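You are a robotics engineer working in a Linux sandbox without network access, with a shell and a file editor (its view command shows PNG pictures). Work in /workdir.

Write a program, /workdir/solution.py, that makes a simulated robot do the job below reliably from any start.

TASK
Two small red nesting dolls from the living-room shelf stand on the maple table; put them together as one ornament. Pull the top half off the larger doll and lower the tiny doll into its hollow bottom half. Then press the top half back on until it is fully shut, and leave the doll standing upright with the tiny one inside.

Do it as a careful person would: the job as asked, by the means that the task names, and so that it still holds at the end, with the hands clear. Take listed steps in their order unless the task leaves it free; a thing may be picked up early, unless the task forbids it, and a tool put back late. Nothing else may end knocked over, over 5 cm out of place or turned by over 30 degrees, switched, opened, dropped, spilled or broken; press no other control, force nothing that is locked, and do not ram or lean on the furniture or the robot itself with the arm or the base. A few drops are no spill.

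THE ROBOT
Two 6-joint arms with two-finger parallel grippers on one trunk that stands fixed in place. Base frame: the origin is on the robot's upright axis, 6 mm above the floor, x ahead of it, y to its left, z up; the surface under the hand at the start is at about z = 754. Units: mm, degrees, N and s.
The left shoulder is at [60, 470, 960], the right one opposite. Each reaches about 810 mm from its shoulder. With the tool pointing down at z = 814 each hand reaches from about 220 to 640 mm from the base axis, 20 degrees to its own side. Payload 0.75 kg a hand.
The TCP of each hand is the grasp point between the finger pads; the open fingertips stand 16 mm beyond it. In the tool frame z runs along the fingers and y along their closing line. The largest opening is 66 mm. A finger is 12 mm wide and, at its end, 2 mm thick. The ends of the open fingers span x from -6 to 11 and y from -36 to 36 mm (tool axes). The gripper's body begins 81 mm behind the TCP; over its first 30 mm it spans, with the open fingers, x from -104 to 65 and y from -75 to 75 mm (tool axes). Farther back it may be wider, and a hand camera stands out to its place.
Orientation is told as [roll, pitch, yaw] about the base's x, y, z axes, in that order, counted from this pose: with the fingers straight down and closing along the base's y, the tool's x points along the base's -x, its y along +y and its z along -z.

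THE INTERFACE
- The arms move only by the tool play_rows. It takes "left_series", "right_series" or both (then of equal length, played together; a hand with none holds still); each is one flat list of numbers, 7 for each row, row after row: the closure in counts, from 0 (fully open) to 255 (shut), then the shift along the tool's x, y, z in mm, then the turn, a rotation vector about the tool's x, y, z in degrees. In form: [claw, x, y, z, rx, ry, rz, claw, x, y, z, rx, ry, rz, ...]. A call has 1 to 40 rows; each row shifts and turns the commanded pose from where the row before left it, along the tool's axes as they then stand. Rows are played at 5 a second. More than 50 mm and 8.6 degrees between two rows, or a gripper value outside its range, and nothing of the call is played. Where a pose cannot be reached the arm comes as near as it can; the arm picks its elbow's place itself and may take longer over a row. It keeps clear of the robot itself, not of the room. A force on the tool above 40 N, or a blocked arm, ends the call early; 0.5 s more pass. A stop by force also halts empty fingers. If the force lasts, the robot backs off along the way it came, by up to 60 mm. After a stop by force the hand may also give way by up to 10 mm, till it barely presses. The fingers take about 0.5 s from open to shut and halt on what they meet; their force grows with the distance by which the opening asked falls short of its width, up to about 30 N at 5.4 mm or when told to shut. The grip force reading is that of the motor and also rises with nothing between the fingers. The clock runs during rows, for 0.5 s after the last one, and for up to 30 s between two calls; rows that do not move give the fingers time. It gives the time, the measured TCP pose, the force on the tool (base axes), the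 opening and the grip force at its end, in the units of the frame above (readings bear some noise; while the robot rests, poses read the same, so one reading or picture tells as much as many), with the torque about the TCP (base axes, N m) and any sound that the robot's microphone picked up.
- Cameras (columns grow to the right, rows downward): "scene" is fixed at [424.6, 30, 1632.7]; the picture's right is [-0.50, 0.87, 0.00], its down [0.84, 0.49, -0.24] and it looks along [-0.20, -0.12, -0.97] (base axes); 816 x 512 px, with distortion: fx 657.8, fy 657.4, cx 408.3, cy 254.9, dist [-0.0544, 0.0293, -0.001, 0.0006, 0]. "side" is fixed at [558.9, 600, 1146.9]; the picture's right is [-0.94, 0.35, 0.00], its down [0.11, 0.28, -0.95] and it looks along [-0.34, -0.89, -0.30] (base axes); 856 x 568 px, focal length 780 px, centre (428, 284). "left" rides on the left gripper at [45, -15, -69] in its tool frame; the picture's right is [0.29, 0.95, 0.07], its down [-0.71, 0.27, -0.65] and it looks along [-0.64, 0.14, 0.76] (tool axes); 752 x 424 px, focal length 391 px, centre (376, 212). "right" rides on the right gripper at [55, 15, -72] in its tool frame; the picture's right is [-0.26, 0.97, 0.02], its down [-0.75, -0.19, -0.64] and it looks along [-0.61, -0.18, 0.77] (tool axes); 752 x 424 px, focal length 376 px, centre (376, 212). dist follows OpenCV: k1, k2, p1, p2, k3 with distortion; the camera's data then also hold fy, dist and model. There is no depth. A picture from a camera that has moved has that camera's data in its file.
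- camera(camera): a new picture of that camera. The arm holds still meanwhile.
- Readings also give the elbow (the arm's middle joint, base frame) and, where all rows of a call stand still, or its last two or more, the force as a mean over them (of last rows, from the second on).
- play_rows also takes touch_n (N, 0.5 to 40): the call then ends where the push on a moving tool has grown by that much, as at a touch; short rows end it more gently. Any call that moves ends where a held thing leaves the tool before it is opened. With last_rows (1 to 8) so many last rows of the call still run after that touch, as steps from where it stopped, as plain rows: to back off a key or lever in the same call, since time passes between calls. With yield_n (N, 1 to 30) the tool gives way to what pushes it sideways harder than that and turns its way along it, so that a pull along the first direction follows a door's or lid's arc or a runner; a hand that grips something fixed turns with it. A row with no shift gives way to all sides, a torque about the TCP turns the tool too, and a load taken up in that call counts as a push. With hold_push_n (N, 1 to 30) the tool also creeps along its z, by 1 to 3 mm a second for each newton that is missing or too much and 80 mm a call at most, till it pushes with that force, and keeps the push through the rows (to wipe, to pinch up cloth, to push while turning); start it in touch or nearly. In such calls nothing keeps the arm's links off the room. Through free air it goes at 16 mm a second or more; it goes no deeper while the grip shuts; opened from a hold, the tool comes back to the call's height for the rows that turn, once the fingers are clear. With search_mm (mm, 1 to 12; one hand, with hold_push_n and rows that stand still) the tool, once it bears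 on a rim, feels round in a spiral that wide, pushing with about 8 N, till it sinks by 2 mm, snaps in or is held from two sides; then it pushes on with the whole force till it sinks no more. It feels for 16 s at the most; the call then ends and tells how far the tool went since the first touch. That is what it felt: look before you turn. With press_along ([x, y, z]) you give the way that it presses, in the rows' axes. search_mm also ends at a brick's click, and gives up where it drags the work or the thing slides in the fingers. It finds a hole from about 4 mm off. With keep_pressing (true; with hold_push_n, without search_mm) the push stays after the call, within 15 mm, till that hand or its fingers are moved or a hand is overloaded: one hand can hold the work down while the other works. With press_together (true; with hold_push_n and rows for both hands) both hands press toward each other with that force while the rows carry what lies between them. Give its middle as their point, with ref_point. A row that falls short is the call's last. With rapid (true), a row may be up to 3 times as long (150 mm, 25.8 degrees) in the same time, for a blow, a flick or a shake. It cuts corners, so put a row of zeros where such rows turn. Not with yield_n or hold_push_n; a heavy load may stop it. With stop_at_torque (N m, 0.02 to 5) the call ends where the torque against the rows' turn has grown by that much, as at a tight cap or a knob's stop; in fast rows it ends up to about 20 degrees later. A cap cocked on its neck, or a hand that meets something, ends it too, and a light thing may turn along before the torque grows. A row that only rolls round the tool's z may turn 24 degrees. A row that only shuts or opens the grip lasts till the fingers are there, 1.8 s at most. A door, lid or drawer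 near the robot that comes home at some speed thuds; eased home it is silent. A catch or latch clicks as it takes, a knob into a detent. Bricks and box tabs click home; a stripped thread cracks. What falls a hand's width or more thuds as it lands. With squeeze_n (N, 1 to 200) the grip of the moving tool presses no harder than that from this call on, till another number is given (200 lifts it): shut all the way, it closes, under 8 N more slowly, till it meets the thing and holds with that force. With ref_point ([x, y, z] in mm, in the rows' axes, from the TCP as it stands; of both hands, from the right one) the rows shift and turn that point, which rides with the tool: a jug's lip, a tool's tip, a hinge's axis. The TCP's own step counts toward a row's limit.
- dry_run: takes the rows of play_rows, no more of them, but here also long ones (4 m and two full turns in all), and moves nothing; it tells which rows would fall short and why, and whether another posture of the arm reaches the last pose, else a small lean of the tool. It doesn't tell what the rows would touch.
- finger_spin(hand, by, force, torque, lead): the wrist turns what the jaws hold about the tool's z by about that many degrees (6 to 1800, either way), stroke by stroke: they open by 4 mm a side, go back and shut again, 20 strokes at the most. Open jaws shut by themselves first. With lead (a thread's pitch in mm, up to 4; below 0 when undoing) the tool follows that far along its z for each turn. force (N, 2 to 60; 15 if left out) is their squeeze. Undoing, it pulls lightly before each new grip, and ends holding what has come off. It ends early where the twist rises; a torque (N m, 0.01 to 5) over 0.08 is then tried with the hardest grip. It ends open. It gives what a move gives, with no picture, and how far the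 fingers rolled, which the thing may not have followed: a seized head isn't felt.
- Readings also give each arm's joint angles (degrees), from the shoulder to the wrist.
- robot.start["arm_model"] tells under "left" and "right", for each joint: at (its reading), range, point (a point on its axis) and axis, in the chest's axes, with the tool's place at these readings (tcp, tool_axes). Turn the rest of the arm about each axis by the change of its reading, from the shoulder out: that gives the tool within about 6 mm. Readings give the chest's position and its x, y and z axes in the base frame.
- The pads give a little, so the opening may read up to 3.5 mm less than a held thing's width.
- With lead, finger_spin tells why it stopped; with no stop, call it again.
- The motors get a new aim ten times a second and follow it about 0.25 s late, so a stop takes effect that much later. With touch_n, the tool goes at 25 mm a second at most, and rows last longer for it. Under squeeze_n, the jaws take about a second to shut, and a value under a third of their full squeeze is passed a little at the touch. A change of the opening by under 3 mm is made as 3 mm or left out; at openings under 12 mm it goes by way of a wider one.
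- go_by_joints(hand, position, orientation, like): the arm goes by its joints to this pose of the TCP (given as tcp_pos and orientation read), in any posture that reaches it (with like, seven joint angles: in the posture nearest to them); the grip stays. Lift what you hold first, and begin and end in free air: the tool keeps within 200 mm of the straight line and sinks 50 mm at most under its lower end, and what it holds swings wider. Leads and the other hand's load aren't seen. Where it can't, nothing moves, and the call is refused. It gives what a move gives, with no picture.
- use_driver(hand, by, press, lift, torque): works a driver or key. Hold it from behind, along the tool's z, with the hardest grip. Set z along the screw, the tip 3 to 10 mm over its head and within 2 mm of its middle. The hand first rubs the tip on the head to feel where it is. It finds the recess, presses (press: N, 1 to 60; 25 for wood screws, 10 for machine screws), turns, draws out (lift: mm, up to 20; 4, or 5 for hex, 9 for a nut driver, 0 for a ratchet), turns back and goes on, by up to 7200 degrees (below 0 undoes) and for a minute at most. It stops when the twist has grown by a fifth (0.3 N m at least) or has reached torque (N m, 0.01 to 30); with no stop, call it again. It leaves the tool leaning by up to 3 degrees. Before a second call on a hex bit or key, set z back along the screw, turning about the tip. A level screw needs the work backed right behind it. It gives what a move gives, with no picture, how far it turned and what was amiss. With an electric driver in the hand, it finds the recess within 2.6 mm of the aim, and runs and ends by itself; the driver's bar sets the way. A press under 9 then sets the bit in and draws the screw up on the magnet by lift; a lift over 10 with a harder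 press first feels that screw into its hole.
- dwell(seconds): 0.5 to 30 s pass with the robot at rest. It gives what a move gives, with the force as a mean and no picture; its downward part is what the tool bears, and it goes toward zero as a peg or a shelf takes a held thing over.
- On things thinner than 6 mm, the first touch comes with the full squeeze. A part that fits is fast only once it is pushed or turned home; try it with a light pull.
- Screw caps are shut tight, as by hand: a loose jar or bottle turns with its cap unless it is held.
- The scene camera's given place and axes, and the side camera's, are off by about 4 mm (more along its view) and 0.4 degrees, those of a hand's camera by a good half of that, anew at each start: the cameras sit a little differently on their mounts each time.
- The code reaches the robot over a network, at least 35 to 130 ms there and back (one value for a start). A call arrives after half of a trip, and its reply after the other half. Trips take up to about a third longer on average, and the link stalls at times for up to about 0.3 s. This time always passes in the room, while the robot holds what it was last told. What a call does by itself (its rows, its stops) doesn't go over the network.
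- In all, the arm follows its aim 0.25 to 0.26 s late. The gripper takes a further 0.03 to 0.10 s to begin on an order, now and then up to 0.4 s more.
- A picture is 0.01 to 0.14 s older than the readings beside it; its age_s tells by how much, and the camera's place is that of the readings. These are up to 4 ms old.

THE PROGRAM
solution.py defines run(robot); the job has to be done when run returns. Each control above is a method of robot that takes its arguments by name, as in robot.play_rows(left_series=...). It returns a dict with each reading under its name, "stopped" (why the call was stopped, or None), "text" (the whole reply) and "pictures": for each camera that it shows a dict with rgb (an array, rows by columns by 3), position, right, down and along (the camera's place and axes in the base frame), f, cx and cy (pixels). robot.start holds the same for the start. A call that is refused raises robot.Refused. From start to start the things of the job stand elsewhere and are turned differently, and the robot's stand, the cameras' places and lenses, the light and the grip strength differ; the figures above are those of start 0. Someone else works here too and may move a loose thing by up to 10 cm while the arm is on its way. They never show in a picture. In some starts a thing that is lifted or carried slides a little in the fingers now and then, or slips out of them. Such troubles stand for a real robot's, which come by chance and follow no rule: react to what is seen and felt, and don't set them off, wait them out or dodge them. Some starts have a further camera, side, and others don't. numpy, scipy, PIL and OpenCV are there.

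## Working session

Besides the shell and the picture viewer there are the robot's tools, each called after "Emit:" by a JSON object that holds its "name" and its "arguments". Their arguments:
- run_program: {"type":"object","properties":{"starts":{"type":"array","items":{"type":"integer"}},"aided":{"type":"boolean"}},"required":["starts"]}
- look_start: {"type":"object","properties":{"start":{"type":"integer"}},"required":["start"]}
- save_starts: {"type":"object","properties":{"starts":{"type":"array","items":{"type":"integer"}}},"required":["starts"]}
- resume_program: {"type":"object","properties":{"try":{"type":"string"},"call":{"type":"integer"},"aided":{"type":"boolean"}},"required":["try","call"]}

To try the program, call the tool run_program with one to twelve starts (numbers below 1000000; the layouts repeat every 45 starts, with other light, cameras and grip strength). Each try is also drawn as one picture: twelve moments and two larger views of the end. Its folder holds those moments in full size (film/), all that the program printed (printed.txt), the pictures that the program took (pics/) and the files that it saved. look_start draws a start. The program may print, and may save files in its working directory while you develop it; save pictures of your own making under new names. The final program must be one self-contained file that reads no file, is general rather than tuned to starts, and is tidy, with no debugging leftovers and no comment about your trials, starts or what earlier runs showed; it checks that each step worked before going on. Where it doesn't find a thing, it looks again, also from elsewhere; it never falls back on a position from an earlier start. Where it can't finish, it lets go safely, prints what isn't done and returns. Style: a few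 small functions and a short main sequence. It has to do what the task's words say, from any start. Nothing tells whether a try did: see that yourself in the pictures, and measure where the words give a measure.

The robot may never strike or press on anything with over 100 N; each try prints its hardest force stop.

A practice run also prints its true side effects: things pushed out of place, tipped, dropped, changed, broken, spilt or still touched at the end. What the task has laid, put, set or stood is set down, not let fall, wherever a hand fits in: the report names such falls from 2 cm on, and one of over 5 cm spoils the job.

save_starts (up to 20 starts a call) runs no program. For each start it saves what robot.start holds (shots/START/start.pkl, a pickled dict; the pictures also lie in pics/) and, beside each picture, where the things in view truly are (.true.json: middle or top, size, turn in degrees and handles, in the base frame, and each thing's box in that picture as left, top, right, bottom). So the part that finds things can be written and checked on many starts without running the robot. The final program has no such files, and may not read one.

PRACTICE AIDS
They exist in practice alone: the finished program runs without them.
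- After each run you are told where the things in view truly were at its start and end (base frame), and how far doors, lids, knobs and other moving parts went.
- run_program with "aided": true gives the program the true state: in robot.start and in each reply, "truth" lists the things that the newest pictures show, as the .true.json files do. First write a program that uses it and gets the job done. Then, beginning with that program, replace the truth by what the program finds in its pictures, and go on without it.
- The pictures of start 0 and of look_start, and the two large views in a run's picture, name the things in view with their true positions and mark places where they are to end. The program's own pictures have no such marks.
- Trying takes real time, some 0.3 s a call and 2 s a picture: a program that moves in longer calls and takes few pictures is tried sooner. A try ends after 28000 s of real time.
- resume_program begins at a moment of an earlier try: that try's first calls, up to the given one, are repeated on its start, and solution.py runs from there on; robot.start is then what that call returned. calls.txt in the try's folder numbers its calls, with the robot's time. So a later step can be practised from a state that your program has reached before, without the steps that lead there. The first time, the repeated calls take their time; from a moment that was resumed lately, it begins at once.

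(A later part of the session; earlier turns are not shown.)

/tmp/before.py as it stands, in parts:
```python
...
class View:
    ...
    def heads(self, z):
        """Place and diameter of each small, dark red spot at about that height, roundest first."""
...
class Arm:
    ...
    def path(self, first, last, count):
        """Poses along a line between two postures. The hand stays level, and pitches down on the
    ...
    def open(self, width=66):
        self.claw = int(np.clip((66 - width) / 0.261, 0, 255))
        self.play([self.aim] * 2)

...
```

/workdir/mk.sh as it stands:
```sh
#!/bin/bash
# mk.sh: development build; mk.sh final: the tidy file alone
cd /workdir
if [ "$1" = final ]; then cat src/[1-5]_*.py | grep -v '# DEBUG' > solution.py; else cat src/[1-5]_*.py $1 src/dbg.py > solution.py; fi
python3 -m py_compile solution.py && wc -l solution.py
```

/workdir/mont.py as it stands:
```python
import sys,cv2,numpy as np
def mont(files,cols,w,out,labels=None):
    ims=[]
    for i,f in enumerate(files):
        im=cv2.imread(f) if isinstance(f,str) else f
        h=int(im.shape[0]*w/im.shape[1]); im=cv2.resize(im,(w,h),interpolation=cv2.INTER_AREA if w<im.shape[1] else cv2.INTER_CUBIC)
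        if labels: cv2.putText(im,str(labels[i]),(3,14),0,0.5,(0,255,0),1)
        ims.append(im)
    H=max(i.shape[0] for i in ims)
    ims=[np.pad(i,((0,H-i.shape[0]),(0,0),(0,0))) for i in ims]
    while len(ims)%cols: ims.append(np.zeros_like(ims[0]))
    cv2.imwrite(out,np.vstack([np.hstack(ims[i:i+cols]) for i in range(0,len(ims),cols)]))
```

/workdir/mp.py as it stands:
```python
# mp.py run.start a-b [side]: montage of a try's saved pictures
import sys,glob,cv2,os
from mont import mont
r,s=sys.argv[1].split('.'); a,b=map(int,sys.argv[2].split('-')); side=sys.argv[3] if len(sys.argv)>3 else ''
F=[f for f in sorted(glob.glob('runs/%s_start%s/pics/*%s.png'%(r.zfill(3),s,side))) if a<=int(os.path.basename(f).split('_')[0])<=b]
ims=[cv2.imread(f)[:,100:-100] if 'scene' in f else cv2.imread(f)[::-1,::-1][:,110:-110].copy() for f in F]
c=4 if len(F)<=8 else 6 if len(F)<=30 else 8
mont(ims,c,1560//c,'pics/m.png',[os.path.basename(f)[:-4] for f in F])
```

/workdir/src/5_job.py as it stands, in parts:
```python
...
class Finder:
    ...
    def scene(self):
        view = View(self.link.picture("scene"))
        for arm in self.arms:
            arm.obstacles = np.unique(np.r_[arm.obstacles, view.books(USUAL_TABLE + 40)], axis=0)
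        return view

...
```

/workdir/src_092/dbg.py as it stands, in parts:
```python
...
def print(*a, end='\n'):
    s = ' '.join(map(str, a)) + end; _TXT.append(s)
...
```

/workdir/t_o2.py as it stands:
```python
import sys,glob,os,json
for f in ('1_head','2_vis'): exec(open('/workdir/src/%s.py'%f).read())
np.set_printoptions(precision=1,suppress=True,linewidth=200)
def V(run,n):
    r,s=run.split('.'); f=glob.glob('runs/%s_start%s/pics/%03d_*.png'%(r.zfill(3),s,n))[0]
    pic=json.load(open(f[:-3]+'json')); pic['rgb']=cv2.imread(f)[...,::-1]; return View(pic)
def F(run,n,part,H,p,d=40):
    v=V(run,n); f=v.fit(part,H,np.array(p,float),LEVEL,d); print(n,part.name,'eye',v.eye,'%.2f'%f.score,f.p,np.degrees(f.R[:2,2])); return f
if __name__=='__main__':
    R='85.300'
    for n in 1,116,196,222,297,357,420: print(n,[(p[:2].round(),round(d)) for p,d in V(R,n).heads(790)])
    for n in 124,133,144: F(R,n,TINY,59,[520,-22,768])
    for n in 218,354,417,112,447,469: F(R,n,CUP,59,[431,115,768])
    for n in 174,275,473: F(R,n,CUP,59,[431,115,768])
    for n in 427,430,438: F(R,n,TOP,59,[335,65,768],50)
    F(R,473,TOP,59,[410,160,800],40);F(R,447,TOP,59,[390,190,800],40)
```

Emit:
{"name": "run_program", "arguments": {"starts": [316,206,207,208,209,210,212,215,216,217,218,220], "aided": true}}

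```text
start 316: the program ran to its end; ended at 217 s after 192 calls; force stops 0; side effects: none; picture: runs/093_start316/film.png
truly, at the start (base frame, mm): second smallest nesting doll middle [508.0, -58.0, 773.0], turned 72.0 degrees; smallest nesting doll middle [468.0, -21.0, 777.0], turned -59.0 degrees; top of the second smallest nesting doll middle [508.0, -58.0, 798.0], turned 72.0 degrees; poetry book middle [613.0, -391.0, 794.0], turned 46.0 degrees; travel book middle [613.0, -391.0, 773.0], turned 59.0 degrees
truly, at the end (base frame, mm): second smallest nesting doll middle [505.0, -59.0, 773.0], turned 71.0 degrees; smallest nesting doll middle [506.0, -59.0, 781.0], turned -54.0 degrees; top of the second smallest nesting doll middle [505.0, -59.0, 798.0], turned 70.0 degrees; poetry book middle [613.0, -391.0, 794.0], turned 46.0 degrees; travel book middle [613.0, -391.0, 773.0], turned 59.0 degrees
pop 65.2; snap 185.7; Done: the doll stands shut, with the tiny one inside.

start 206: the program ran to its end; ended at 218 s after 187 calls; force stops 0; side effects: none; picture: runs/093_start206/film.png
truly, at the start (base frame, mm): second smallest nesting doll middle [441.0, 51.0, 781.0], turned 101.0 degrees; smallest nesting doll middle [361.0, -56.0, 785.0], turned 129.0 degrees; top of the second smallest nesting doll middle [441.0, 51.0, 805.0], turned 101.0 degrees; tumbler middle [582.0, 333.0, 814.0], turned 37.0 degrees; tea timer middle [681.0, 191.0, 830.0], turned 132.0 degrees; poetry book middle [671.0, -287.0, 801.0], turned 72.0 degrees; mug middle [580.0, 509.0, 815.0], turned 169.0 degrees; travel book middle [672.0, -287.0, 780.0], turned 85.0 degrees; teaspoon middle [700.0, 373.0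, 775.0], turned 125.0 degrees
truly, at the end (base frame, mm): second smallest nesting doll middle [443.0, 50.0, 781.0], turned 102.0 degrees; smallest nesting doll middle [442.0, 50.0, 788.0], turned 129.0 degrees; top of the second smallest nesting doll middle [443.0, 50.0, 805.0], turned 101.0 degrees; tumbler middle [582.0, 333.0, 814.0], turned 37.0 degrees; mug middle [580.0, 509.0, 815.0], turned 169.0 degrees; poetry book middle [671.0, -287.0, 801.0], turned 72.0 degrees; tea timer middle [681.0, 191.0, 830.0], turned 132.0 degrees; travel book middle [672.0, -287.0, 780.0], turned 85.0 degrees; mug middle [524.0, 614.0, 815.0], turned -155.0 degrees
pop 75.1; snap 185.2; Done: the doll stands shut, with the tiny one inside.

start 207: the program ran to its end; ended at 736 s after 533 calls; force stops 0; side effects: none; picture: runs/093_start207/film.png
truly, at the start (base frame, mm): second smallest nesting doll middle [511.0, 57.0, 782.0], turned 76.0 degrees; smallest nesting doll middle [501.0, -23.0, 786.0], turned 82.0 degrees; top of the second smallest nesting doll middle [511.0, 57.0, 808.0], turned 76.0 degrees; poetry book middle [656.0, -286.0, 802.0], turned 44.0 degrees; tumbler middle [610.0, 395.0, 815.0], turned 61.0 degrees; travel book middle [657.0, -286.0, 781.0], turned 57.0 degrees; tea timer middle [716.0, 226.0, 832.0], turned 94.0 degrees
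truly, at the end (base frame, mm): second smallest nesting doll middle [540.0, 62.0, 782.0], turned 118.0 degrees; smallest nesting doll middle [538.0, 61.0, 790.0], turned 121.0 degrees; top of the second smallest nesting doll middle [540.0, 62.0, 808.0], turned 86.0 degrees; tumbler middle [610.0, 395.0, 815.0], turned 61.0 degrees; poetry book middle [656.0, -286.0, 802.0], turned 44.0 degrees; travel book middle [657.0, -286.0, 781.0], turned 57.0 degrees; tea timer middle [716.0, 226.0, 832.0], turned 94.0 degrees
pop 48.6; Trouble: the fingers have gripped the seam; snap 59.9; pop 127.0; Trouble: stopped in row 7 (right hand): the held thing left the tool; Trouble: the left camera does not show the tiny doll where it should be; Trouble: the tiny doll had fallen over; Trouble: the tiny doll had fallen over; snap 705.5; Done: the doll stands shut, with the tiny one inside.

start 208: the program ran to its end; ended at 233 s after 195 calls; force stops 0; side effects: none; picture: runs/093_start208/film.png
truly, at the start (base frame, mm): second smallest nesting doll middle [411.0, 109.0, 780.0], turned 86.0 degrees; smallest nesting doll middle [307.0, 21.0, 784.0], turned -24.0 degrees; top of the second smallest nesting doll middle [411.0, 109.0, 807.0], turned 86.0 degrees; poetry book middle [566.0, -214.0, 799.0], turned 90.0 degrees; travel book middle [567.0, -213.0, 778.0], turned 103.0 degrees; tumbler middle [550.0, 468.0, 812.0], turned 43.0 degrees; tea timer middle [658.0, 298.0, 828.0], turned 83.0 degrees; mug middle [564.0, 571.0, 813.0], turned -174.0 degrees
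truly, at the end (base frame, mm): second smallest nesting doll middle [411.0, 108.0, 780.0], turned 87.0 degrees; smallest nesting doll middle [410.0, 107.0, 788.0], turned -35.0 degrees; top of the second smallest nesting doll middle [411.0, 108.0, 807.0], turned 87.0 degrees; poetry book middle [566.0, -214.0, 799.0], turned 90.0 degrees; travel book middle [567.0, -213.0, 778.0], turned 103.0 degrees; tea timer middle [658.0, 298.0, 828.0], turned 83.0 degrees; napkin middle [605.0, -473.0, 768.0], its own corners [[716.0, -563.0, 766.0], [716.0, -557.0, 768.0], [709.0, -560.0, 769.0], [706.0, -563.0, 770.0]], 26% lying open
pop 57.5; snap 199.2; Done: the doll stands shut, with the tiny one inside.

start 209: the program ran to its end; ended at 214 s after 178 calls; force stops 0; side effects: none; picture: runs/093_start209/film.png
truly, at the start (base frame, mm): second smallest nesting doll middle [446.0, -14.0, 769.0], turned 68.0 degrees; smallest nesting doll middle [372.0, -61.0, 773.0], turned 170.0 degrees; top of the second smallest nesting doll middle [446.0, -14.0, 795.0], turned 68.0 degrees; poetry book middle [586.0, -360.0, 789.0], turned 90.0 degrees; travel book middle [586.0, -360.0, 768.0], turned 103.0 degrees; tumbler middle [648.0, 311.0, 802.0], turned 114.0 degrees
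truly, at the end (base frame, mm): second smallest nesting doll middle [448.0, -16.0, 769.0], turned 65.0 degrees; smallest nesting doll middle [447.0, -16.0, 777.0], turned 166.0 degrees; poetry book middle [586.0, -360.0, 789.0], turned 90.0 degrees; top of the second smallest nesting doll middle [448.0, -16.0, 795.0], turned 65.0 degrees; travel book middle [586.0, -360.0, 768.0], turned 103.0 degrees; tumbler middle [648.0, 311.0, 802.0], turned 114.0 degrees
pop 69.6; snap 183.0; Done: the doll stands shut, with the tiny one inside.

start 210: the program ran to its end; ended at 220 s after 183 calls; force stops 0; side effects: none; picture: runs/093_start210/film.png
truly, at the start (base frame, mm): second smallest nesting doll middle [431.0, 115.0, 783.0], turned 94.0 degrees; smallest nesting doll middle [520.0, -22.0, 788.0], turned 131.0 degrees; top of the second smallest nesting doll middle [431.0, 115.0, 811.0], turned 94.0 degrees; tea timer middle [639.0, 293.0, 831.0], turned 89.0 degrees; tumbler middle [538.0, 508.0, 815.0], turned 124.0 degrees; poetry book middle [591.0, -218.0, 802.0], turned 99.0 degrees
truly, at the end (base frame, mm): second smallest nesting doll middle [428.0, 114.0, 784.0], turned 95.0 degrees; smallest nesting doll middle [429.0, 114.0, 792.0], turned 138.0 degrees; top of the second smallest nesting doll middle [428.0, 114.0, 811.0], turned 95.0 degrees; poetry book middle [591.0, -218.0, 802.0], turned 99.0 degrees; travel book middle [591.0, -218.0, 781.0], turned 112.0 degrees; tea timer middle [639.0, 293.0, 831.0], turned 89.0 degrees; tumbler middle [538.0, 508.0, 815.0], turned 124.0 degrees
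pop 61.6; snap 190.7; Done: the doll stands shut, with the tiny one inside.

start 212: the program ran to its end; ended at 200 s after 165 calls; force stops 0; side effects: none; picture: runs/093_start212/film.png
truly, at the start (base frame, mm): second smallest nesting doll middle [420.0, -3.0, 770.0], turned 90.0 degrees; smallest nesting doll middle [369.0, -112.0, 774.0], turned 141.0 degrees; top of the second smallest nesting doll middle [420.0, -3.0, 794.0], turned 90.0 degrees; tumbler middle [548.0, 288.0, 803.0], turned 38.0 degrees; tea timer middle [650.0, 196.0, 820.0], turned 126.0 degrees; mug middle [596.0, 425.0, 805.0], turned -157.0 degrees; teaspoon middle [697.0, 324.0, 764.0], turned 73.0 degrees; poetry book middle [653.0, -300.0, 790.0], turned 38.0 degrees
truly, at the end (base frame, mm): second smallest nesting doll middle [421.0, -3.0, 770.0], turned 90.0 degrees; smallest nesting doll middle [422.0, -3.0, 778.0], turned 149.0 degrees; tumbler middle [548.0, 288.0, 803.0], turned 38.0 degrees; top of the second smallest nesting doll middle [421.0, -3.0, 794.0], turned 90.0 degrees; mug middle [596.0, 425.0, 805.0], turned -157.0 degrees; tea timer middle [650.0, 196.0, 820.0], turned 126.0 degrees; poetry book middle [653.0, -300.0, 790.0], turned 38.0 degrees; travel book middle [653.0, -300.0, 769.0], turned 51.0 degrees
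pop 73.4; snap 169.0; Done: the doll stands shut, with the tiny one inside.

start 215: the program ran to its end; ended at 235 s after 194 calls; force stops 0; side effects: none; picture: runs/093_start215/film.png
truly, at the start (base frame, mm): second smallest nesting doll middle [431.0, 22.0, 768.0], turned 102.0 degrees; smallest nesting doll middle [566.0, -51.0, 772.0], turned 7.0 degrees; top of the second smallest nesting doll middle [431.0, 22.0, 792.0], turned 102.0 degrees; tumbler middle [553.0, 380.0, 800.0], turned 144.0 degrees; tea timer middle [712.0, 229.0, 817.0], turned 44.0 degrees; poetry book middle [570.0, -320.0, 787.0], turned 62.0 degrees; travel book middle [570.0, -320.0, 766.0], turned 75.0 degrees; mug middle [621.0, 461.0, 802.0], turned 169.0 degrees; sugar bowl lid middle [788.0, 295.0, 830.0], turned 64.0 degrees
truly, at the end (base frame, mm): second smallest nesting doll middle [429.0, 17.0, 768.0], turned 100.0 degrees; smallest nesting doll middle [430.0, 18.0, 775.0], turned 4.0 degrees; poetry book middle [570.0, -320.0, 787.0], turned 62.0 degrees; tumbler middle [553.0, 380.0, 800.0], turned 144.0 degrees; travel book middle [570.0, -320.0, 766.0], turned 75.0 degrees; top of the second smallest nesting doll middle [429.0, 17.0, 792.0], turned 103.0 degrees; mug middle [621.0, 461.0, 802.0], turned 169.0 degrees; mug middle [572.0, 555.0, 802.0], turned -154.0 degrees
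pop 67.9; snap 200.7; Done: the doll stands shut, with the tiny one inside.

start 216: the program ran to its end; ended at 273 s after 225 calls; force stops 1, the hardest at 40 N; side effects: none; picture: runs/093_start216/film.png
truly, at the start (base frame, mm): second smallest nesting doll middle [448.0, 138.0, 769.0], turned 101.0 degrees; smallest nesting doll middle [528.0, 13.0, 773.0], turned -7.0 degrees; top of the second smallest nesting doll middle [448.0, 138.0, 794.0], turned 101.0 degrees; tumbler middle [603.0, 444.0, 801.0], turned 57.0 degrees; tea timer middle [673.0, 293.0, 818.0], turned 53.0 degrees; poetry book middle [622.0, -121.0, 788.0], turned 63.0 degrees; travel book middle [622.0, -122.0, 767.0], turned 76.0 degrees
truly, at the end (base frame, mm): second smallest nesting doll middle [444.0, 133.0, 769.0], turned 101.0 degrees; smallest nesting doll middle [443.0, 134.0, 777.0], turned 29.0 degrees; top of the second smallest nesting doll middle [444.0, 133.0, 794.0], turned 104.0 degrees; tumbler middle [603.0, 444.0, 801.0], turned 57.0 degrees; poetry book middle [622.0, -121.0, 788.0], turned 63.0 degrees; tea timer middle [673.0, 293.0, 818.0], turned 53.0 degrees; travel book middle [622.0, -122.0, 767.0], turned 76.0 degrees
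Trouble: stopped in row 5 (right hand): the force on the tool passed its limit at 40 N (the readings are from after the stop); pop 132.7; snap 243.4; Done: the doll stands shut, with the tiny one inside.

start 217: the program ran to its end; ended at 283 s after 225 calls; force stops 0; side effects: none; picture: runs/093_start217/film.png
truly, at the start (base frame, mm): second smallest nesting doll middle [484.0, 90.0, 769.0], turned 88.0 degrees; smallest nesting doll middle [487.0, -65.0, 773.0], turned -89.0 degrees; top of the second smallest nesting doll middle [484.0, 90.0, 796.0], turned 88.0 degrees; poetry book middle [632.0, -238.0, 787.0], turned 41.0 degrees; travel book middle [632.0, -238.0, 766.0], turned 54.0 degrees
truly, at the end (base frame, mm): second smallest nesting doll middle [485.0, 87.0, 769.0], turned 93.0 degrees; smallest nesting doll middle [486.0, 85.0, 777.0], turned -85.0 degrees; top of the second smallest nesting doll middle [485.0, 87.0, 796.0], turned 87.0 degrees; tumbler middle [555.0, 390.0, 800.0], turned 142.0 degrees; poetry book middle [632.0, -238.0, 787.0], turned 41.0 degrees; travel book middle [632.0, -238.0, 766.0], turned 54.0 degrees; tea timer middle [706.0, 266.0, 817.0], turned 98.0 degrees
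pop 74.2; snap 248.3; Done: the doll stands shut, with the tiny one inside.

start 218: the program ran to its end; ended at 296 s after 238 calls; force stops 0; side effects: none; picture: runs/093_start218/film.png
truly, at the start (base frame, mm): second smallest nesting doll middle [519.0, 63.0, 779.0], turned 84.0 degrees; smallest nesting doll middle [397.0, -38.0, 783.0], turned -52.0 degrees; top of the second smallest nesting doll middle [519.0, 63.0, 806.0], turned 84.0 degrees; tumbler middle [626.0, 349.0, 811.0], turned 129.0 degrees; tea timer middle [769.0, 231.0, 827.0], turned 47.0 degrees; poetry book middle [665.0, -246.0, 798.0], turned 82.0 degrees; travel book middle [665.0, -246.0, 777.0], turned 95.0 degrees
truly, at the end (base frame, mm): second smallest nesting doll middle [517.0, 61.0, 779.0], turned 89.0 degrees; smallest nesting doll middle [517.0, 60.0, 788.0], turned -15.0 degrees; top of the second smallest nesting doll middle [517.0, 61.0, 806.0], turned 83.0 degrees; tumbler middle [626.0, 349.0, 811.0], turned 129.0 degrees; poetry book middle [665.0, -246.0, 798.0], turned 82.0 degrees; travel book middle [665.0, -246.0, 777.0], turned 95.0 degrees
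pop 79.9; Trouble: the tiny doll is not where it was; snap 265.2; Done: the doll stands shut, with the tiny one inside.

start 220: the program ran to its end; ended at 590 s after 417 calls; force stops 0; side effects: none; picture: runs/093_start220/film.png
truly, at the start (base frame, mm): second smallest nesting doll middle [443.0, 40.0, 766.0], turned 77.0 degrees; smallest nesting doll middle [323.0, -89.0, 770.0], turned 34.0 degrees; top of the second smallest nesting doll middle [443.0, 40.0, 792.0], turned 77.0 degrees
truly, at the end (base frame, mm): second smallest nesting doll middle [441.0, 38.0, 766.0], turned 80.0 degrees; smallest nesting doll middle [442.0, 37.0, 774.0], turned 6.0 degrees; tumbler middle [505.0, 374.0, 799.0], turned 101.0 degrees; top of the second smallest nesting doll middle [441.0, 38.0, 792.0], turned 78.0 degrees; tea timer middle [648.0, 194.0, 815.0], turned 51.0 degrees; poetry book middle [673.0, -304.0, 786.0], turned 103.0 degrees; mug middle [602.0, 518.0, 800.0], turned 168.0 degrees; travel book middle [673.0, -304.0, 765.0], turned 116.0 degrees
pop 29.7; Trouble: the fingers have gripped the seam; Trouble: the right camera does not show the tiny doll where it should be; Trouble: the tiny doll had fallen over; Trouble: the tiny doll had fallen over; snap 559.1; Done: the doll stands shut, with the tiny one inside.
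```

```bash
cd /workdir && cat > t_fell.py <<'E'
import glob,re,sys
for f in sorted(sum([glob.glob('runs/0%s_*/log.txt'%r) for r in sys.argv[1:]],[])):
    L=open(f).read().split('\n'); last=None; stage=''
    for i,l in enumerate(L):
        if l.startswith(' > '): stage=l
        m=re.search(r'pic (\d+).*sma\[(\d+), (-?\d+), (\d+)\]/(\d+)',l)
        if m:
            n,x,y,z,t=map(int,m.groups())
            if last and last[4]<30 and t>60:
                print(f[5:-8],last[1:4],'->',(x,y,z))
                for k in L[last[5]:i]:
                    if '. fit' not in k and '. pic' not in k and 'held [' not in k: print('      ',re.sub(r' +',' ',re.sub(r'lead \[[^\]]*\]|F \[.*','',k))[:90])
            last=(n,x,y,z,t,i)
E
python3 t_fell.py 93 79 82 83 84 | head -90; ./L 93.216 '.' 400 | grep -B14 -m1 'passed its limit' | cut -c1-120
```

```text
093_start207 (501, -23, 786) -> (506, 24, 778)
        . r 178.0 [502.2 -28.3 805.3] w 17.7 
        light tiny doll -1.4
        . r 179.0 [502.2 -28.3 805.2] w 17.2 
        took H 53.0 w 17.2 bias [12.1 -4.1 11.1]
        > bring 18
        > carry [492.5 9.8 773.0] 60 43.9
        . r 181.1 [502.1 -28.3 852.1] w 17.2 
        . r 184.1 [493.7 7.6 851.7] w 0.0 
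       Trouble: stopped in row 7 (right hand): the held thing left the tool; the commanded pose i
        > recover
093_start220 (323, -89, 770) -> (392, -49, 762)
        . r 139.4 [ 302.3 -159.4 856.4] w 38.1 
        . r 142.0 [ 311.6 -116.0 809.0] w 38.1 
 . pic 12 sec[447,138,770]/1 sma[528,13,773]/0 top[447,138,795]/1
 . fit larger doll 0.71 [446.6 139.2 756.9] moved [0.2 0.4 -0.2] tilt [-1.2 -1.2] H 53.8
 . l 45.9 [447.9 144.6 778.9] w 30.4 F [-9 3 0]
 light larger doll 0.3
 . l 46.8 [447.9 144.6 778.9] w 30.1 F [-8 3 1]
 took H 53.8 w 30.1 bias [4.0 0.6 -3.1]
 . pic 13 sec[447,138,770]/1 sma[528,13,773]/0 top[447,138,795]/1
 . fit larger doll 0.71 [446.8 138.4 757.1] moved [0.3 -0.8 0.2] tilt [-1.7 -1.2] H 53.8
 . pic 14 sec[447,138,770]/1 sma[528,13,773]/0 top[447,138,795]/1
 . fit top half 0.80 [441.9 139.6 780.5] moved [-1.2 -1.6 1.3] tilt [-0.2 -0.3] H 53.8
 . held [12.6 0.2 15.4] [-0.1 -0.5] 28.8
 > pull
 . l 48.2 [447.9 144.7 778.9] w 30.1 F [4 0 0]
 . r 50.1 [439.6 135.4 801.7] w 28.5 F [2 3 0]
Trouble: stopped in row 5 (right hand): the force on the tool passed its limit at 40 N (the readings are from after the 
```

```bash
cd /workdir && ./mk.sh final && rm -rf src_094 && cp -r src src_094 && md5sum solution.py && grep -cE 'DEBUG|DBG|truth|pickle' solution.py
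```

```text
1407 solution.py
8e01ed798c8caebe56818cf499177480  solution.py
0
```

Emit:
{"name": "run_program", "arguments": {"starts": [324,325,326,327,328,329,330,331,332,333,334,336]}}

```text
start 324: the program ran to its end; ended at 238 s after 202 calls; force stops 0; side effects: none; picture: runs/094_start324/film.png
truly, at the start (base frame, mm): second smallest nesting doll middle [484.0, -27.0, 779.0], turned 75.0 degrees; smallest nesting doll middle [373.0, -219.0, 784.0], turned -160.0 degrees; top of the second smallest nesting doll middle [484.0, -27.0, 806.0], turned 75.0 degrees
truly, at the end (base frame, mm): second smallest nesting doll middle [484.0, -27.0, 779.0], turned 74.0 degrees; smallest nesting doll middle [485.0, -29.0, 788.0], turned -164.0 degrees; top of the second smallest nesting doll middle [484.0, -27.0, 806.0], turned 73.0 degrees; poetry book middle [627.0, -392.0, 798.0], turned 104.0 degrees; travel book middle [628.0, -392.0, 777.0], turned 117.0 degrees
Done: the doll stands shut, with the tiny one inside.

start 325: the program ran to its end; ended at 239 s after 196 calls; force stops 0; side effects: none; picture: runs/094_start325/film.png
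truly, at the start (base frame, mm): second smallest nesting doll middle [417.0, 65.0, 765.0], turned 69.0 degrees; smallest nesting doll middle [364.0, -16.0, 769.0], turned -11.0 degrees; top of the second smallest nesting doll middle [417.0, 65.0, 791.0], turned 69.0 degrees; poetry book middle [576.0, -297.0, 784.0], turned 32.0 degrees; travel book middle [576.0, -297.0, 763.0], turned 45.0 degrees; tumbler middle [613.0, 322.0, 797.0], turned 104.0 degrees
truly, at the end (base frame, mm): second smallest nesting doll middle [411.0, 63.0, 765.0], turned 65.0 degrees; smallest nesting doll middle [411.0, 64.0, 773.0], turned -9.0 degrees; top of the second smallest nesting doll middle [411.0, 63.0, 791.0], turned 66.0 degrees; poetry book middle [576.0, -297.0, 784.0], turned 32.0 degrees; travel book middle [576.0, -297.0, 763.0], turned 45.0 degrees; tumbler middle [613.0, 322.0, 797.0], turned 104.0 degrees; napkin middle [558.0, -544.0, 753.0], its own corners [[660.0, -645.0, 751.0], [660.0, -638.0, 753.0], [652.0, -640.0, 754.0], [649.0, -643.0, 755.0]], 26% lying open; tea timer middle [706.0, 260.0, 813.0], turned 33.0 degrees
Done: the doll stands shut, with the tiny one inside.

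start 326: the program ran to its end; ended at 275 s after 209 calls; force stops 0; side effects: none; picture: runs/094_start326/film.png
truly, at the start (base frame, mm): second smallest nesting doll middle [469.0, 17.0, 780.0], turned 90.0 degrees; smallest nesting doll middle [609.0, -87.0, 784.0], turned -138.0 degrees; top of the second smallest nesting doll middle [469.0, 17.0, 807.0], turned 90.0 degrees; tumbler middle [566.0, 366.0, 812.0], turned 61.0 degrees; tea timer middle [676.0, 254.0, 828.0], turned 42.0 degrees; poetry book middle [614.0, -295.0, 799.0], turned 66.0 degrees; travel book middle [614.0, -295.0, 778.0], turned 79.0 degrees
truly, at the end (base frame, mm): second smallest nesting doll middle [468.0, 16.0, 780.0], turned 90.0 degrees; smallest nesting doll middle [467.0, 16.0, 788.0], turned -78.0 degrees; tumbler middle [566.0, 366.0, 812.0], turned 61.0 degrees; top of the second smallest nesting doll middle [468.0, 16.0, 807.0], turned 92.0 degrees; poetry book middle [614.0, -295.0, 799.0], turned 66.0 degrees; travel book middle [614.0, -295.0, 778.0], turned 79.0 degrees; tea timer middle [676.0, 254.0, 828.0], turned 42.0 degrees
Trouble: the right camera does not show the tiny doll where it should be
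Done: the doll stands shut, with the tiny one inside.

start 327: the program ran to its end; ended at 261 s after 221 calls; force stops 0; side effects: none; picture: runs/094_start327/film.png
truly, at the start (base frame, mm): second smallest nesting doll middle [489.0, 116.0, 773.0], turned 109.0 degrees; smallest nesting doll middle [394.0, 46.0, 777.0], turned 174.0 degrees; top of the second smallest nesting doll middle [489.0, 116.0, 800.0], turned 109.0 degrees; tumbler middle [614.0, 457.0, 804.0], turned 101.0 degrees; tea timer middle [677.0, 296.0, 821.0], turned 142.0 degrees; poetry book middle [681.0, -175.0, 791.0], turned 127.0 degrees; travel book middle [681.0, -175.0, 770.0], turned 140.0 degrees; mug middle [600.0, 568.0, 806.0], turned -134.0 degrees
truly, at the end (base frame, mm): second smallest nesting doll middle [487.0, 112.0, 773.0], turned 113.0 degrees; smallest nesting doll middle [488.0, 112.0, 781.0], turned -165.0 degrees; top of the second smallest nesting doll middle [487.0, 112.0, 800.0], turned 109.0 degrees; tumbler middle [614.0, 457.0, 804.0], turned 101.0 degrees; tea timer middle [677.0, 296.0, 821.0], turned 142.0 degrees; poetry book middle [681.0, -175.0, 791.0], turned 127.0 degrees
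Done: the doll stands shut, with the tiny one inside.

start 328: the program ran to its end; ended at 230 s after 184 calls; force stops 0; side effects: none; picture: runs/094_start328/film.png
truly, at the start (base frame, mm): second smallest nesting doll middle [444.0, 98.0, 782.0], turned 77.0 degrees; smallest nesting doll middle [539.0, 112.0, 786.0], turned 110.0 degrees; top of the second smallest nesting doll middle [444.0, 98.0, 809.0], turned 77.0 degrees; tumbler middle [541.0, 404.0, 813.0], turned 102.0 degrees; poetry book middle [583.0, -210.0, 800.0], turned 117.0 degrees; travel book middle [583.0, -210.0, 779.0], turned 130.0 degrees; tea timer middle [726.0, 354.0, 829.0], turned 94.0 degrees
truly, at the end (base frame, mm): second smallest nesting doll middle [445.0, 98.0, 782.0], turned 82.0 degrees; smallest nesting doll middle [444.0, 98.0, 790.0], turned 111.0 degrees; top of the second smallest nesting doll middle [445.0, 98.0, 809.0], turned 77.0 degrees; tumbler middle [541.0, 404.0, 813.0], turned 102.0 degrees; poetry book middle [583.0, -210.0, 800.0], turned 117.0 degrees; travel book middle [583.0, -210.0, 779.0], turned 130.0 degrees
Done: the doll stands shut, with the tiny one inside.

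start 329: the program ran to its end; ended at 987 s after 623 calls; force stops 0; side effects: none; picture: runs/094_start329/film.png
truly, at the start (base frame, mm): second smallest nesting doll middle [409.0, 9.0, 768.0], turned 95.0 degrees; smallest nesting doll middle [451.0, -114.0, 772.0], turned 11.0 degrees; poetry book middle [510.0, -327.0, 788.0], turned 86.0 degrees; top of the second smallest nesting doll middle [409.0, 9.0, 794.0], turned 95.0 degrees; travel book middle [511.0, -327.0, 767.0], turned 99.0 degrees; tea timer middle [697.0, 161.0, 817.0], turned 84.0 degrees; tumbler middle [653.0, 309.0, 801.0], turned 107.0 degrees
truly, at the end (base frame, mm): second smallest nesting doll middle [401.0, 6.0, 768.0], turned 96.0 degrees; smallest nesting doll middle [401.0, 4.0, 776.0], turned 9.0 degrees; poetry book middle [510.0, -327.0, 788.0], turned 86.0 degrees; travel book middle [511.0, -327.0, 767.0], turned 99.0 degrees; top of the second smallest nesting doll middle [401.0, 6.0, 794.0], turned 121.0 degrees; tumbler middle [653.0, 309.0, 801.0], turned 107.0 degrees; tea timer middle [697.0, 161.0, 817.0], turned 84.0 degrees
Trouble: the right camera does not show the tiny doll where it should be
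Trouble: stopped in row 7 (right hand): the held thing left the tool; the commanded pose is now the measured one
Trouble: the left hand cannot get to [288. -32. 782.]
Trouble: the right hand cannot get to [296. -34. 776.]
Trouble: the left hand cannot get to [289. -33. 782.]
Trouble: the right hand cannot get to [296. -35. 779.]
Trouble: stopped in row 4 (left hand): the held thing left the tool; the commanded pose is now the measured one
Trouble: the top half had fallen over
Trouble: the top half had fallen over
Done: the doll stands shut, with the tiny one inside.

start 330: the program ran to its end; ended at 293 s after 235 calls; force stops 0; side effects: none; picture: runs/094_start330/film.png
truly, at the start (base frame, mm): second smallest nesting doll middle [434.0, 47.0, 775.0], turned 80.0 degrees; smallest nesting doll middle [541.0, -31.0, 779.0], turned 167.0 degrees; top of the second smallest nesting doll middle [434.0, 47.0, 801.0], turned 80.0 degrees; tumbler middle [570.0, 333.0, 807.0], turned 84.0 degrees; poetry book middle [568.0, -276.0, 794.0], turned 65.0 degrees; travel book middle [568.0, -276.0, 773.0], turned 78.0 degrees; tea timer middle [705.0, 212.0, 823.0], turned 93.0 degrees
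truly, at the end (base frame, mm): second smallest nesting doll middle [434.0, 44.0, 775.0], turned 81.0 degrees; smallest nesting doll middle [435.0, 46.0, 783.0], turned 165.0 degrees; top of the second smallest nesting doll middle [434.0, 44.0, 801.0], turned 63.0 degrees; poetry book middle [568.0, -276.0, 794.0], turned 65.0 degrees; tumbler middle [570.0, 333.0, 807.0], turned 84.0 degrees; travel book middle [568.0, -276.0, 773.0], turned 78.0 degrees; tea timer middle [705.0, 212.0, 823.0], turned 93.0 degrees
Trouble: stopped in row 6 (right hand): the held thing left the tool; the commanded pose is now the measured one
Done: the doll stands shut, with the tiny one inside.

start 331: the program ran to its end; ended at 451 s after 337 calls; force stops 0; side effects: none; picture: runs/094_start331/film.png
truly, at the start (base frame, mm): second smallest nesting doll middle [431.0, 62.0, 782.0], turned 75.0 degrees; smallest nesting doll middle [417.0, -72.0, 786.0], turned -137.0 degrees; top of the second smallest nesting doll middle [431.0, 62.0, 809.0], turned 75.0 degrees; poetry book middle [602.0, -246.0, 800.0], turned 121.0 degrees; travel book middle [602.0, -246.0, 779.0], turned 134.0 degrees
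truly, at the end (base frame, mm): second smallest nesting doll middle [430.0, 64.0, 782.0], turned 73.0 degrees; smallest nesting doll middle [430.0, 63.0, 790.0], turned -122.0 degrees; top of the second smallest nesting doll middle [430.0, 64.0, 809.0], turned -179.0 degrees; poetry book middle [602.0, -246.0, 800.0], turned 121.0 degrees; travel book middle [602.0, -246.0, 779.0], turned 134.0 degrees; tea timer middle [668.0, 241.0, 830.0], turned 144.0 degrees
Trouble: the top half has slid in the right hand
Trouble: the top half is not where it was
Trouble: the top half had fallen over
Done: the doll stands shut, with the tiny one inside.

start 332: the program ran to its end; ended at 225 s after 194 calls; force stops 0; side effects: none; picture: runs/094_start332/film.png
truly, at the start (base frame, mm): second smallest nesting doll middle [425.0, 39.0, 775.0], turned 86.0 degrees; smallest nesting doll middle [403.0, -132.0, 779.0], turned 102.0 degrees; top of the second smallest nesting doll middle [425.0, 39.0, 800.0], turned 86.0 degrees; poetry book middle [566.0, -289.0, 795.0], turned 137.0 degrees; travel book middle [566.0, -289.0, 774.0], turned 150.0 degrees; tea timer middle [673.0, 147.0, 825.0], turned 98.0 degrees; tumbler middle [605.0, 341.0, 808.0], turned 89.0 degrees
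truly, at the end (base frame, mm): second smallest nesting doll middle [425.0, 36.0, 775.0], turned 106.0 degrees; smallest nesting doll middle [424.0, 38.0, 783.0], turned 114.0 degrees; poetry book middle [566.0, -289.0, 795.0], turned 137.0 degrees; top of the second smallest nesting doll middle [425.0, 36.0, 800.0], turned 88.0 degrees; travel book middle [566.0, -289.0, 774.0], turned 150.0 degrees; tumbler middle [605.0, 341.0, 808.0], turned 89.0 degrees; mug middle [614.0, 448.0, 810.0], turned 171.0 degrees; tea timer middle [673.0, 147.0, 825.0], turned 98.0 degrees
Done: the doll stands shut, with the tiny one inside.

start 333: the program ran to its end; ended at 256 s after 206 calls; force stops 0; side effects: none; picture: runs/094_start333/film.png
truly, at the start (base frame, mm): second smallest nesting doll middle [499.0, 42.0, 769.0], turned 70.0 degrees; smallest nesting doll middle [570.0, -145.0, 773.0], turned -91.0 degrees; top of the second smallest nesting doll middle [499.0, 42.0, 796.0], turned 70.0 degrees; poetry book middle [609.0, -285.0, 788.0], turned 62.0 degrees; travel book middle [609.0, -286.0, 767.0], turned 75.0 degrees; tumbler middle [596.0, 321.0, 801.0], turned 81.0 degrees
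truly, at the end (base frame, mm): second smallest nesting doll middle [496.0, 41.0, 769.0], turned 71.0 degrees; smallest nesting doll middle [494.0, 41.0, 778.0], turned 2.0 degrees; tumbler middle [596.0, 321.0, 801.0], turned 81.0 degrees; top of the second smallest nesting doll middle [496.0, 41.0, 796.0], turned 70.0 degrees; poetry book middle [609.0, -285.0, 788.0], turned 62.0 degrees; travel book middle [609.0, -286.0, 767.0], turned 75.0 degrees
Done: the doll stands shut, with the tiny one inside.

start 334: the program ran to its end; ended at 516 s after 291 calls; force stops 0; side effects: nesting doll was pushed out of place; picture: runs/094_start334/film.png
truly, at the start (base frame, mm): second smallest nesting doll middle [440.0, 101.0, 773.0], turned 69.0 degrees; smallest nesting doll middle [382.0, -66.0, 778.0], turned -86.0 degrees; top of the second smallest nesting doll middle [440.0, 101.0, 801.0], turned 69.0 degrees; poetry book middle [620.0, -250.0, 791.0], turned 68.0 degrees; travel book middle [620.0, -250.0, 770.0], turned 81.0 degrees; tea timer middle [640.0, 259.0, 821.0], turned 50.0 degrees
truly, at the end (base frame, mm): second smallest nesting doll middle [484.0, 176.0, 773.0], turned 116.0 degrees; smallest nesting doll middle [382.0, -66.0, 778.0], turned -86.0 degrees; top of the second smallest nesting doll middle [484.0, 176.0, 801.0], turned 116.0 degrees; tumbler middle [567.0, 438.0, 804.0], turned 109.0 degrees; poetry book middle [620.0, -250.0, 791.0], turned 68.0 degrees; tea timer middle [640.0, 259.0, 821.0], turned 50.0 degrees; travel book middle [620.0, -250.0, 770.0], turned 81.0 degrees; napkin middle [588.0, -497.0, 760.0], its own corners [[694.0, -593.0, 759.0], [694.0, -587.0, 760.0], [687.0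, -589.0, 761.0], [684.0, -592.0, 762.0]], 26% lying open; mug middle [592.0, 551.0, 806.0], turned 154.0 degrees
Trouble: the larger doll is not where it was
Trouble: the larger doll is not where it was
Trouble: the larger doll is not where it was
Trouble: the larger doll is not where it was
Trouble: the larger doll is not where it was
Trouble: the larger doll is not where it was
Trouble: the larger doll is not where it was
Trouble: the larger doll is not where it was
Trouble: the larger doll is not where it was
Trouble: the larger doll is not where it was
Trouble: the larger doll is not where it was
Trouble: the larger doll is not where it was
Trouble: stopped in row 2 (right hand): the held thing left the tool; the commanded pose is now the measured one
Trouble: stopped in row 2 (right hand): the held thing left the tool; the commanded pose is now the measured one
Trouble: the right hand cannot reach [486. 178. 760.]
Not done: the tiny doll is not inside the larger one.

start 336: the program ran to its end; ended at 275 s after 203 calls; force stops 0; side effects: none; picture: runs/094_start336/film.png
truly, at the start (base frame, mm): second smallest nesting doll middle [524.0, -723.0, 777.0], turned 52.0 degrees; smallest nesting doll middle [461.0, -798.0, 781.0], turned 155.0 degrees; top of the second smallest nesting doll middle [524.0, -723.0, 805.0], turned 52.0 degrees
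truly, at the end (base frame, mm): second smallest nesting doll middle [518.0, -721.0, 777.0], turned 43.0 degrees; smallest nesting doll middle [519.0, -721.0, 785.0], turned 159.0 degrees
Trouble: the top did not come off
Done: the doll stands shut, with the tiny one inside.
```

```bash
cd /workdir; ls runs/094_start334/pics/*.png | xargs -n1 basename | sed 's/.png//; s/_scene/s/; s/_right/r/; s/_left/l/' | tr '\n' ' '; python3 mp.py 94.334 1-75; cat > t_o3.py <<'E'
from t_o2 import *
R='94.334'
for f in sorted(glob.glob('runs/094_start334/pics/*scene.png')):
    n=int(os.path.basename(f)[:3])
    if n: print(n,[(*p[:2].round().astype(int).tolist(),round(d)) for p,d in V(R,n).heads(790)])
E
python3 t_o3.py
```

```text
000l 000r 000s 000_side 001s 005r 020s 024r 039s 043r 058s 062r 076s 080r 094s 097r 110s 113r 126s 129r 142s 145r 158s 161r 173s 176r 188s 191r 203s 207s 208l 211r 218r 226r 232r 245s 248r 251r 257r 261r 265r 272r 282r 288r 299r 306r 320s 1 [(378, -64, 21), (440, 102, 29), (618, -92, 13), (640, -65, 14), (492, -62, 13), (577, -174, 32), (406, 277, 32)]
20 [(379, -64, 19), (618, -92, 13), (641, -65, 14), (522, -122, 19), (492, -67, 17)]
39 [(379, -64, 19), (618, -92, 13), (641, -65, 14), (492, -67, 17)]
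58 [(379, -64, 19), (641, -65, 14), (618, -92, 13), (522, -122, 19), (492, -67, 17)]
76 [(378, -64, 19), (618, -92, 13), (641, -65, 14), (491, -62, 13)]
94 [(378, -64, 19), (618, -92, 13), (641, -69, 17), (492, -67, 17)]
110 [(379, -64, 19), (618, -92, 13), (521, -116, 14), (492, -62, 13), (641, -69, 17)]
126 [(379, -64, 19), (521, -116, 14), (618, -92, 13), (641, -65, 14), (491, -62, 13)]
142 [(379, -64, 19), (618, -92, 13), (641, -65, 14), (491, -62, 13)]
158 [(379, -64, 19), (641, -65, 14), (618, -92, 13), (491, -62, 13), (522, -123, 19)]
173 [(378, -64, 19), (618, -92, 13), (641, -65, 14), (491, -62, 13), (522, -123, 19)]
188 [(379, -64, 19), (618, -92, 13), (641, -65, 14), (492, -67, 17)]
203 [(379, -64, 19), (618, -92, 13), (641, -65, 14), (491, -62, 13), (522, -123, 19)]
207 [(379, -64, 19), (640, -65, 14), (618, -92, 13), (522, -122, 19), (492, -67, 17)]
245 [(379, -64, 19), (442, 117, 29), (618, -92, 13), (641, -69, 17), (522, -123, 19), (492, -67, 17)]
320 [(379, -64, 19), (486, 178, 28), (618, -92, 13), (641, -65, 14), (522, -122, 19), (492, -67, 17)]
```

View /workdir/pics/m.png

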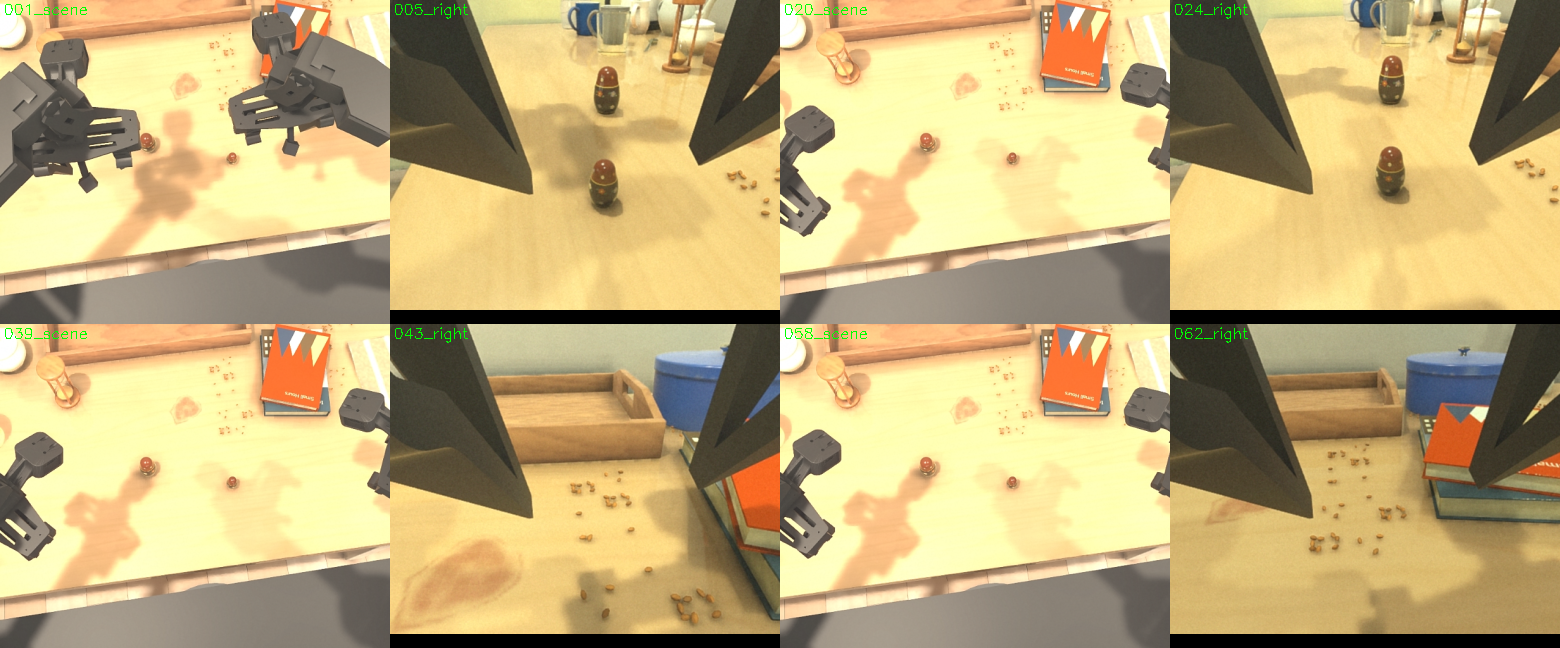

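```bash
cd /workdir && python3 mp.py 94.334 207-320; ls shots | wc -l; cat t_off.py | head -30; ls t_*.py
```

```text
60
# offline fits on a try's saved pictures: t_off.py run.start a-b H x y z
import sys,glob,os,json
for f in ('1_head','2_vis'): exec(open('/workdir/src/%s.py'%f).read())
from ov import draw,mont
np.set_printoptions(precision=1,suppress=True,linewidth=200)
r,s=sys.argv[1].split('.'); a,b=map(int,sys.argv[2].split('-')); H,*p=map(float,sys.argv[3:7]); p=np.array(p)
st={};ims=[];L=[]
for f in sorted(glob.glob('runs/%s_start%s/pics/*.png'%(r.zfill(3),s))):
    n,c=os.path.basename(f)[:-4].split('_')
    if not a<=int(n)<=b or c[0]=='s': continue
    pic=json.load(open(f[:-3]+'json')); pic['rgb']=cv2.imread(f)[...,::-1]; v=View(pic)
    if c not in st:
        cup=v.fit(CUP,H,p,LEVEL,20); st[c]=cup,v.fit(TOP,H,cup.p+(SEAM*H+9)*UP,LEVEL,12)
    top=v.fit(TOP,H,st[c][1].p,st[c][1].R,6); cup=v.fit(CUP,H,st[c][0].p,st[c][0].R,6); st[c]=cup,top
    tl=lambda R: np.degrees(R[:2,2])
    print(n,c[0],'eye',v.eye,'off',cup.R.T@(top.p-raised(cup,SEAM*H).p),'cup',cup.p,tl(cup.R),'top',tl(top.R),'%.2f %.2f'%(cup.score,top.score))
    ims.append(draw(dict(pic=pic),v,[(tuple(CUP),H,cup),(tuple(TOP),H,top)]));L.append(n+c[0])
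mont(ims,6,260,'pics/m.png',L)
t_b.py
t_cal.py
t_cal2.py
t_clear.py
t_cov.py
t_crack.py
t_crop.py
t_cup.py
t_cup2.py
t_f.py
t_f2.py
t_face.py
t_far.py
t_fell.py
t_gs.py
t_h.py
t_h2.py
t_head.py
t_heads.py
t_lie.py
t_ly.py
t_mv.py
t_near.py
t_o2.py
t_o3.py
t_obs.py
t_off.py
t_path.py
t_plan.py
t_pry.py
t_rim.py
t_rise.py
t_same.py
t_sc.py
t_seam.py
t_search.py
t_top.py
```

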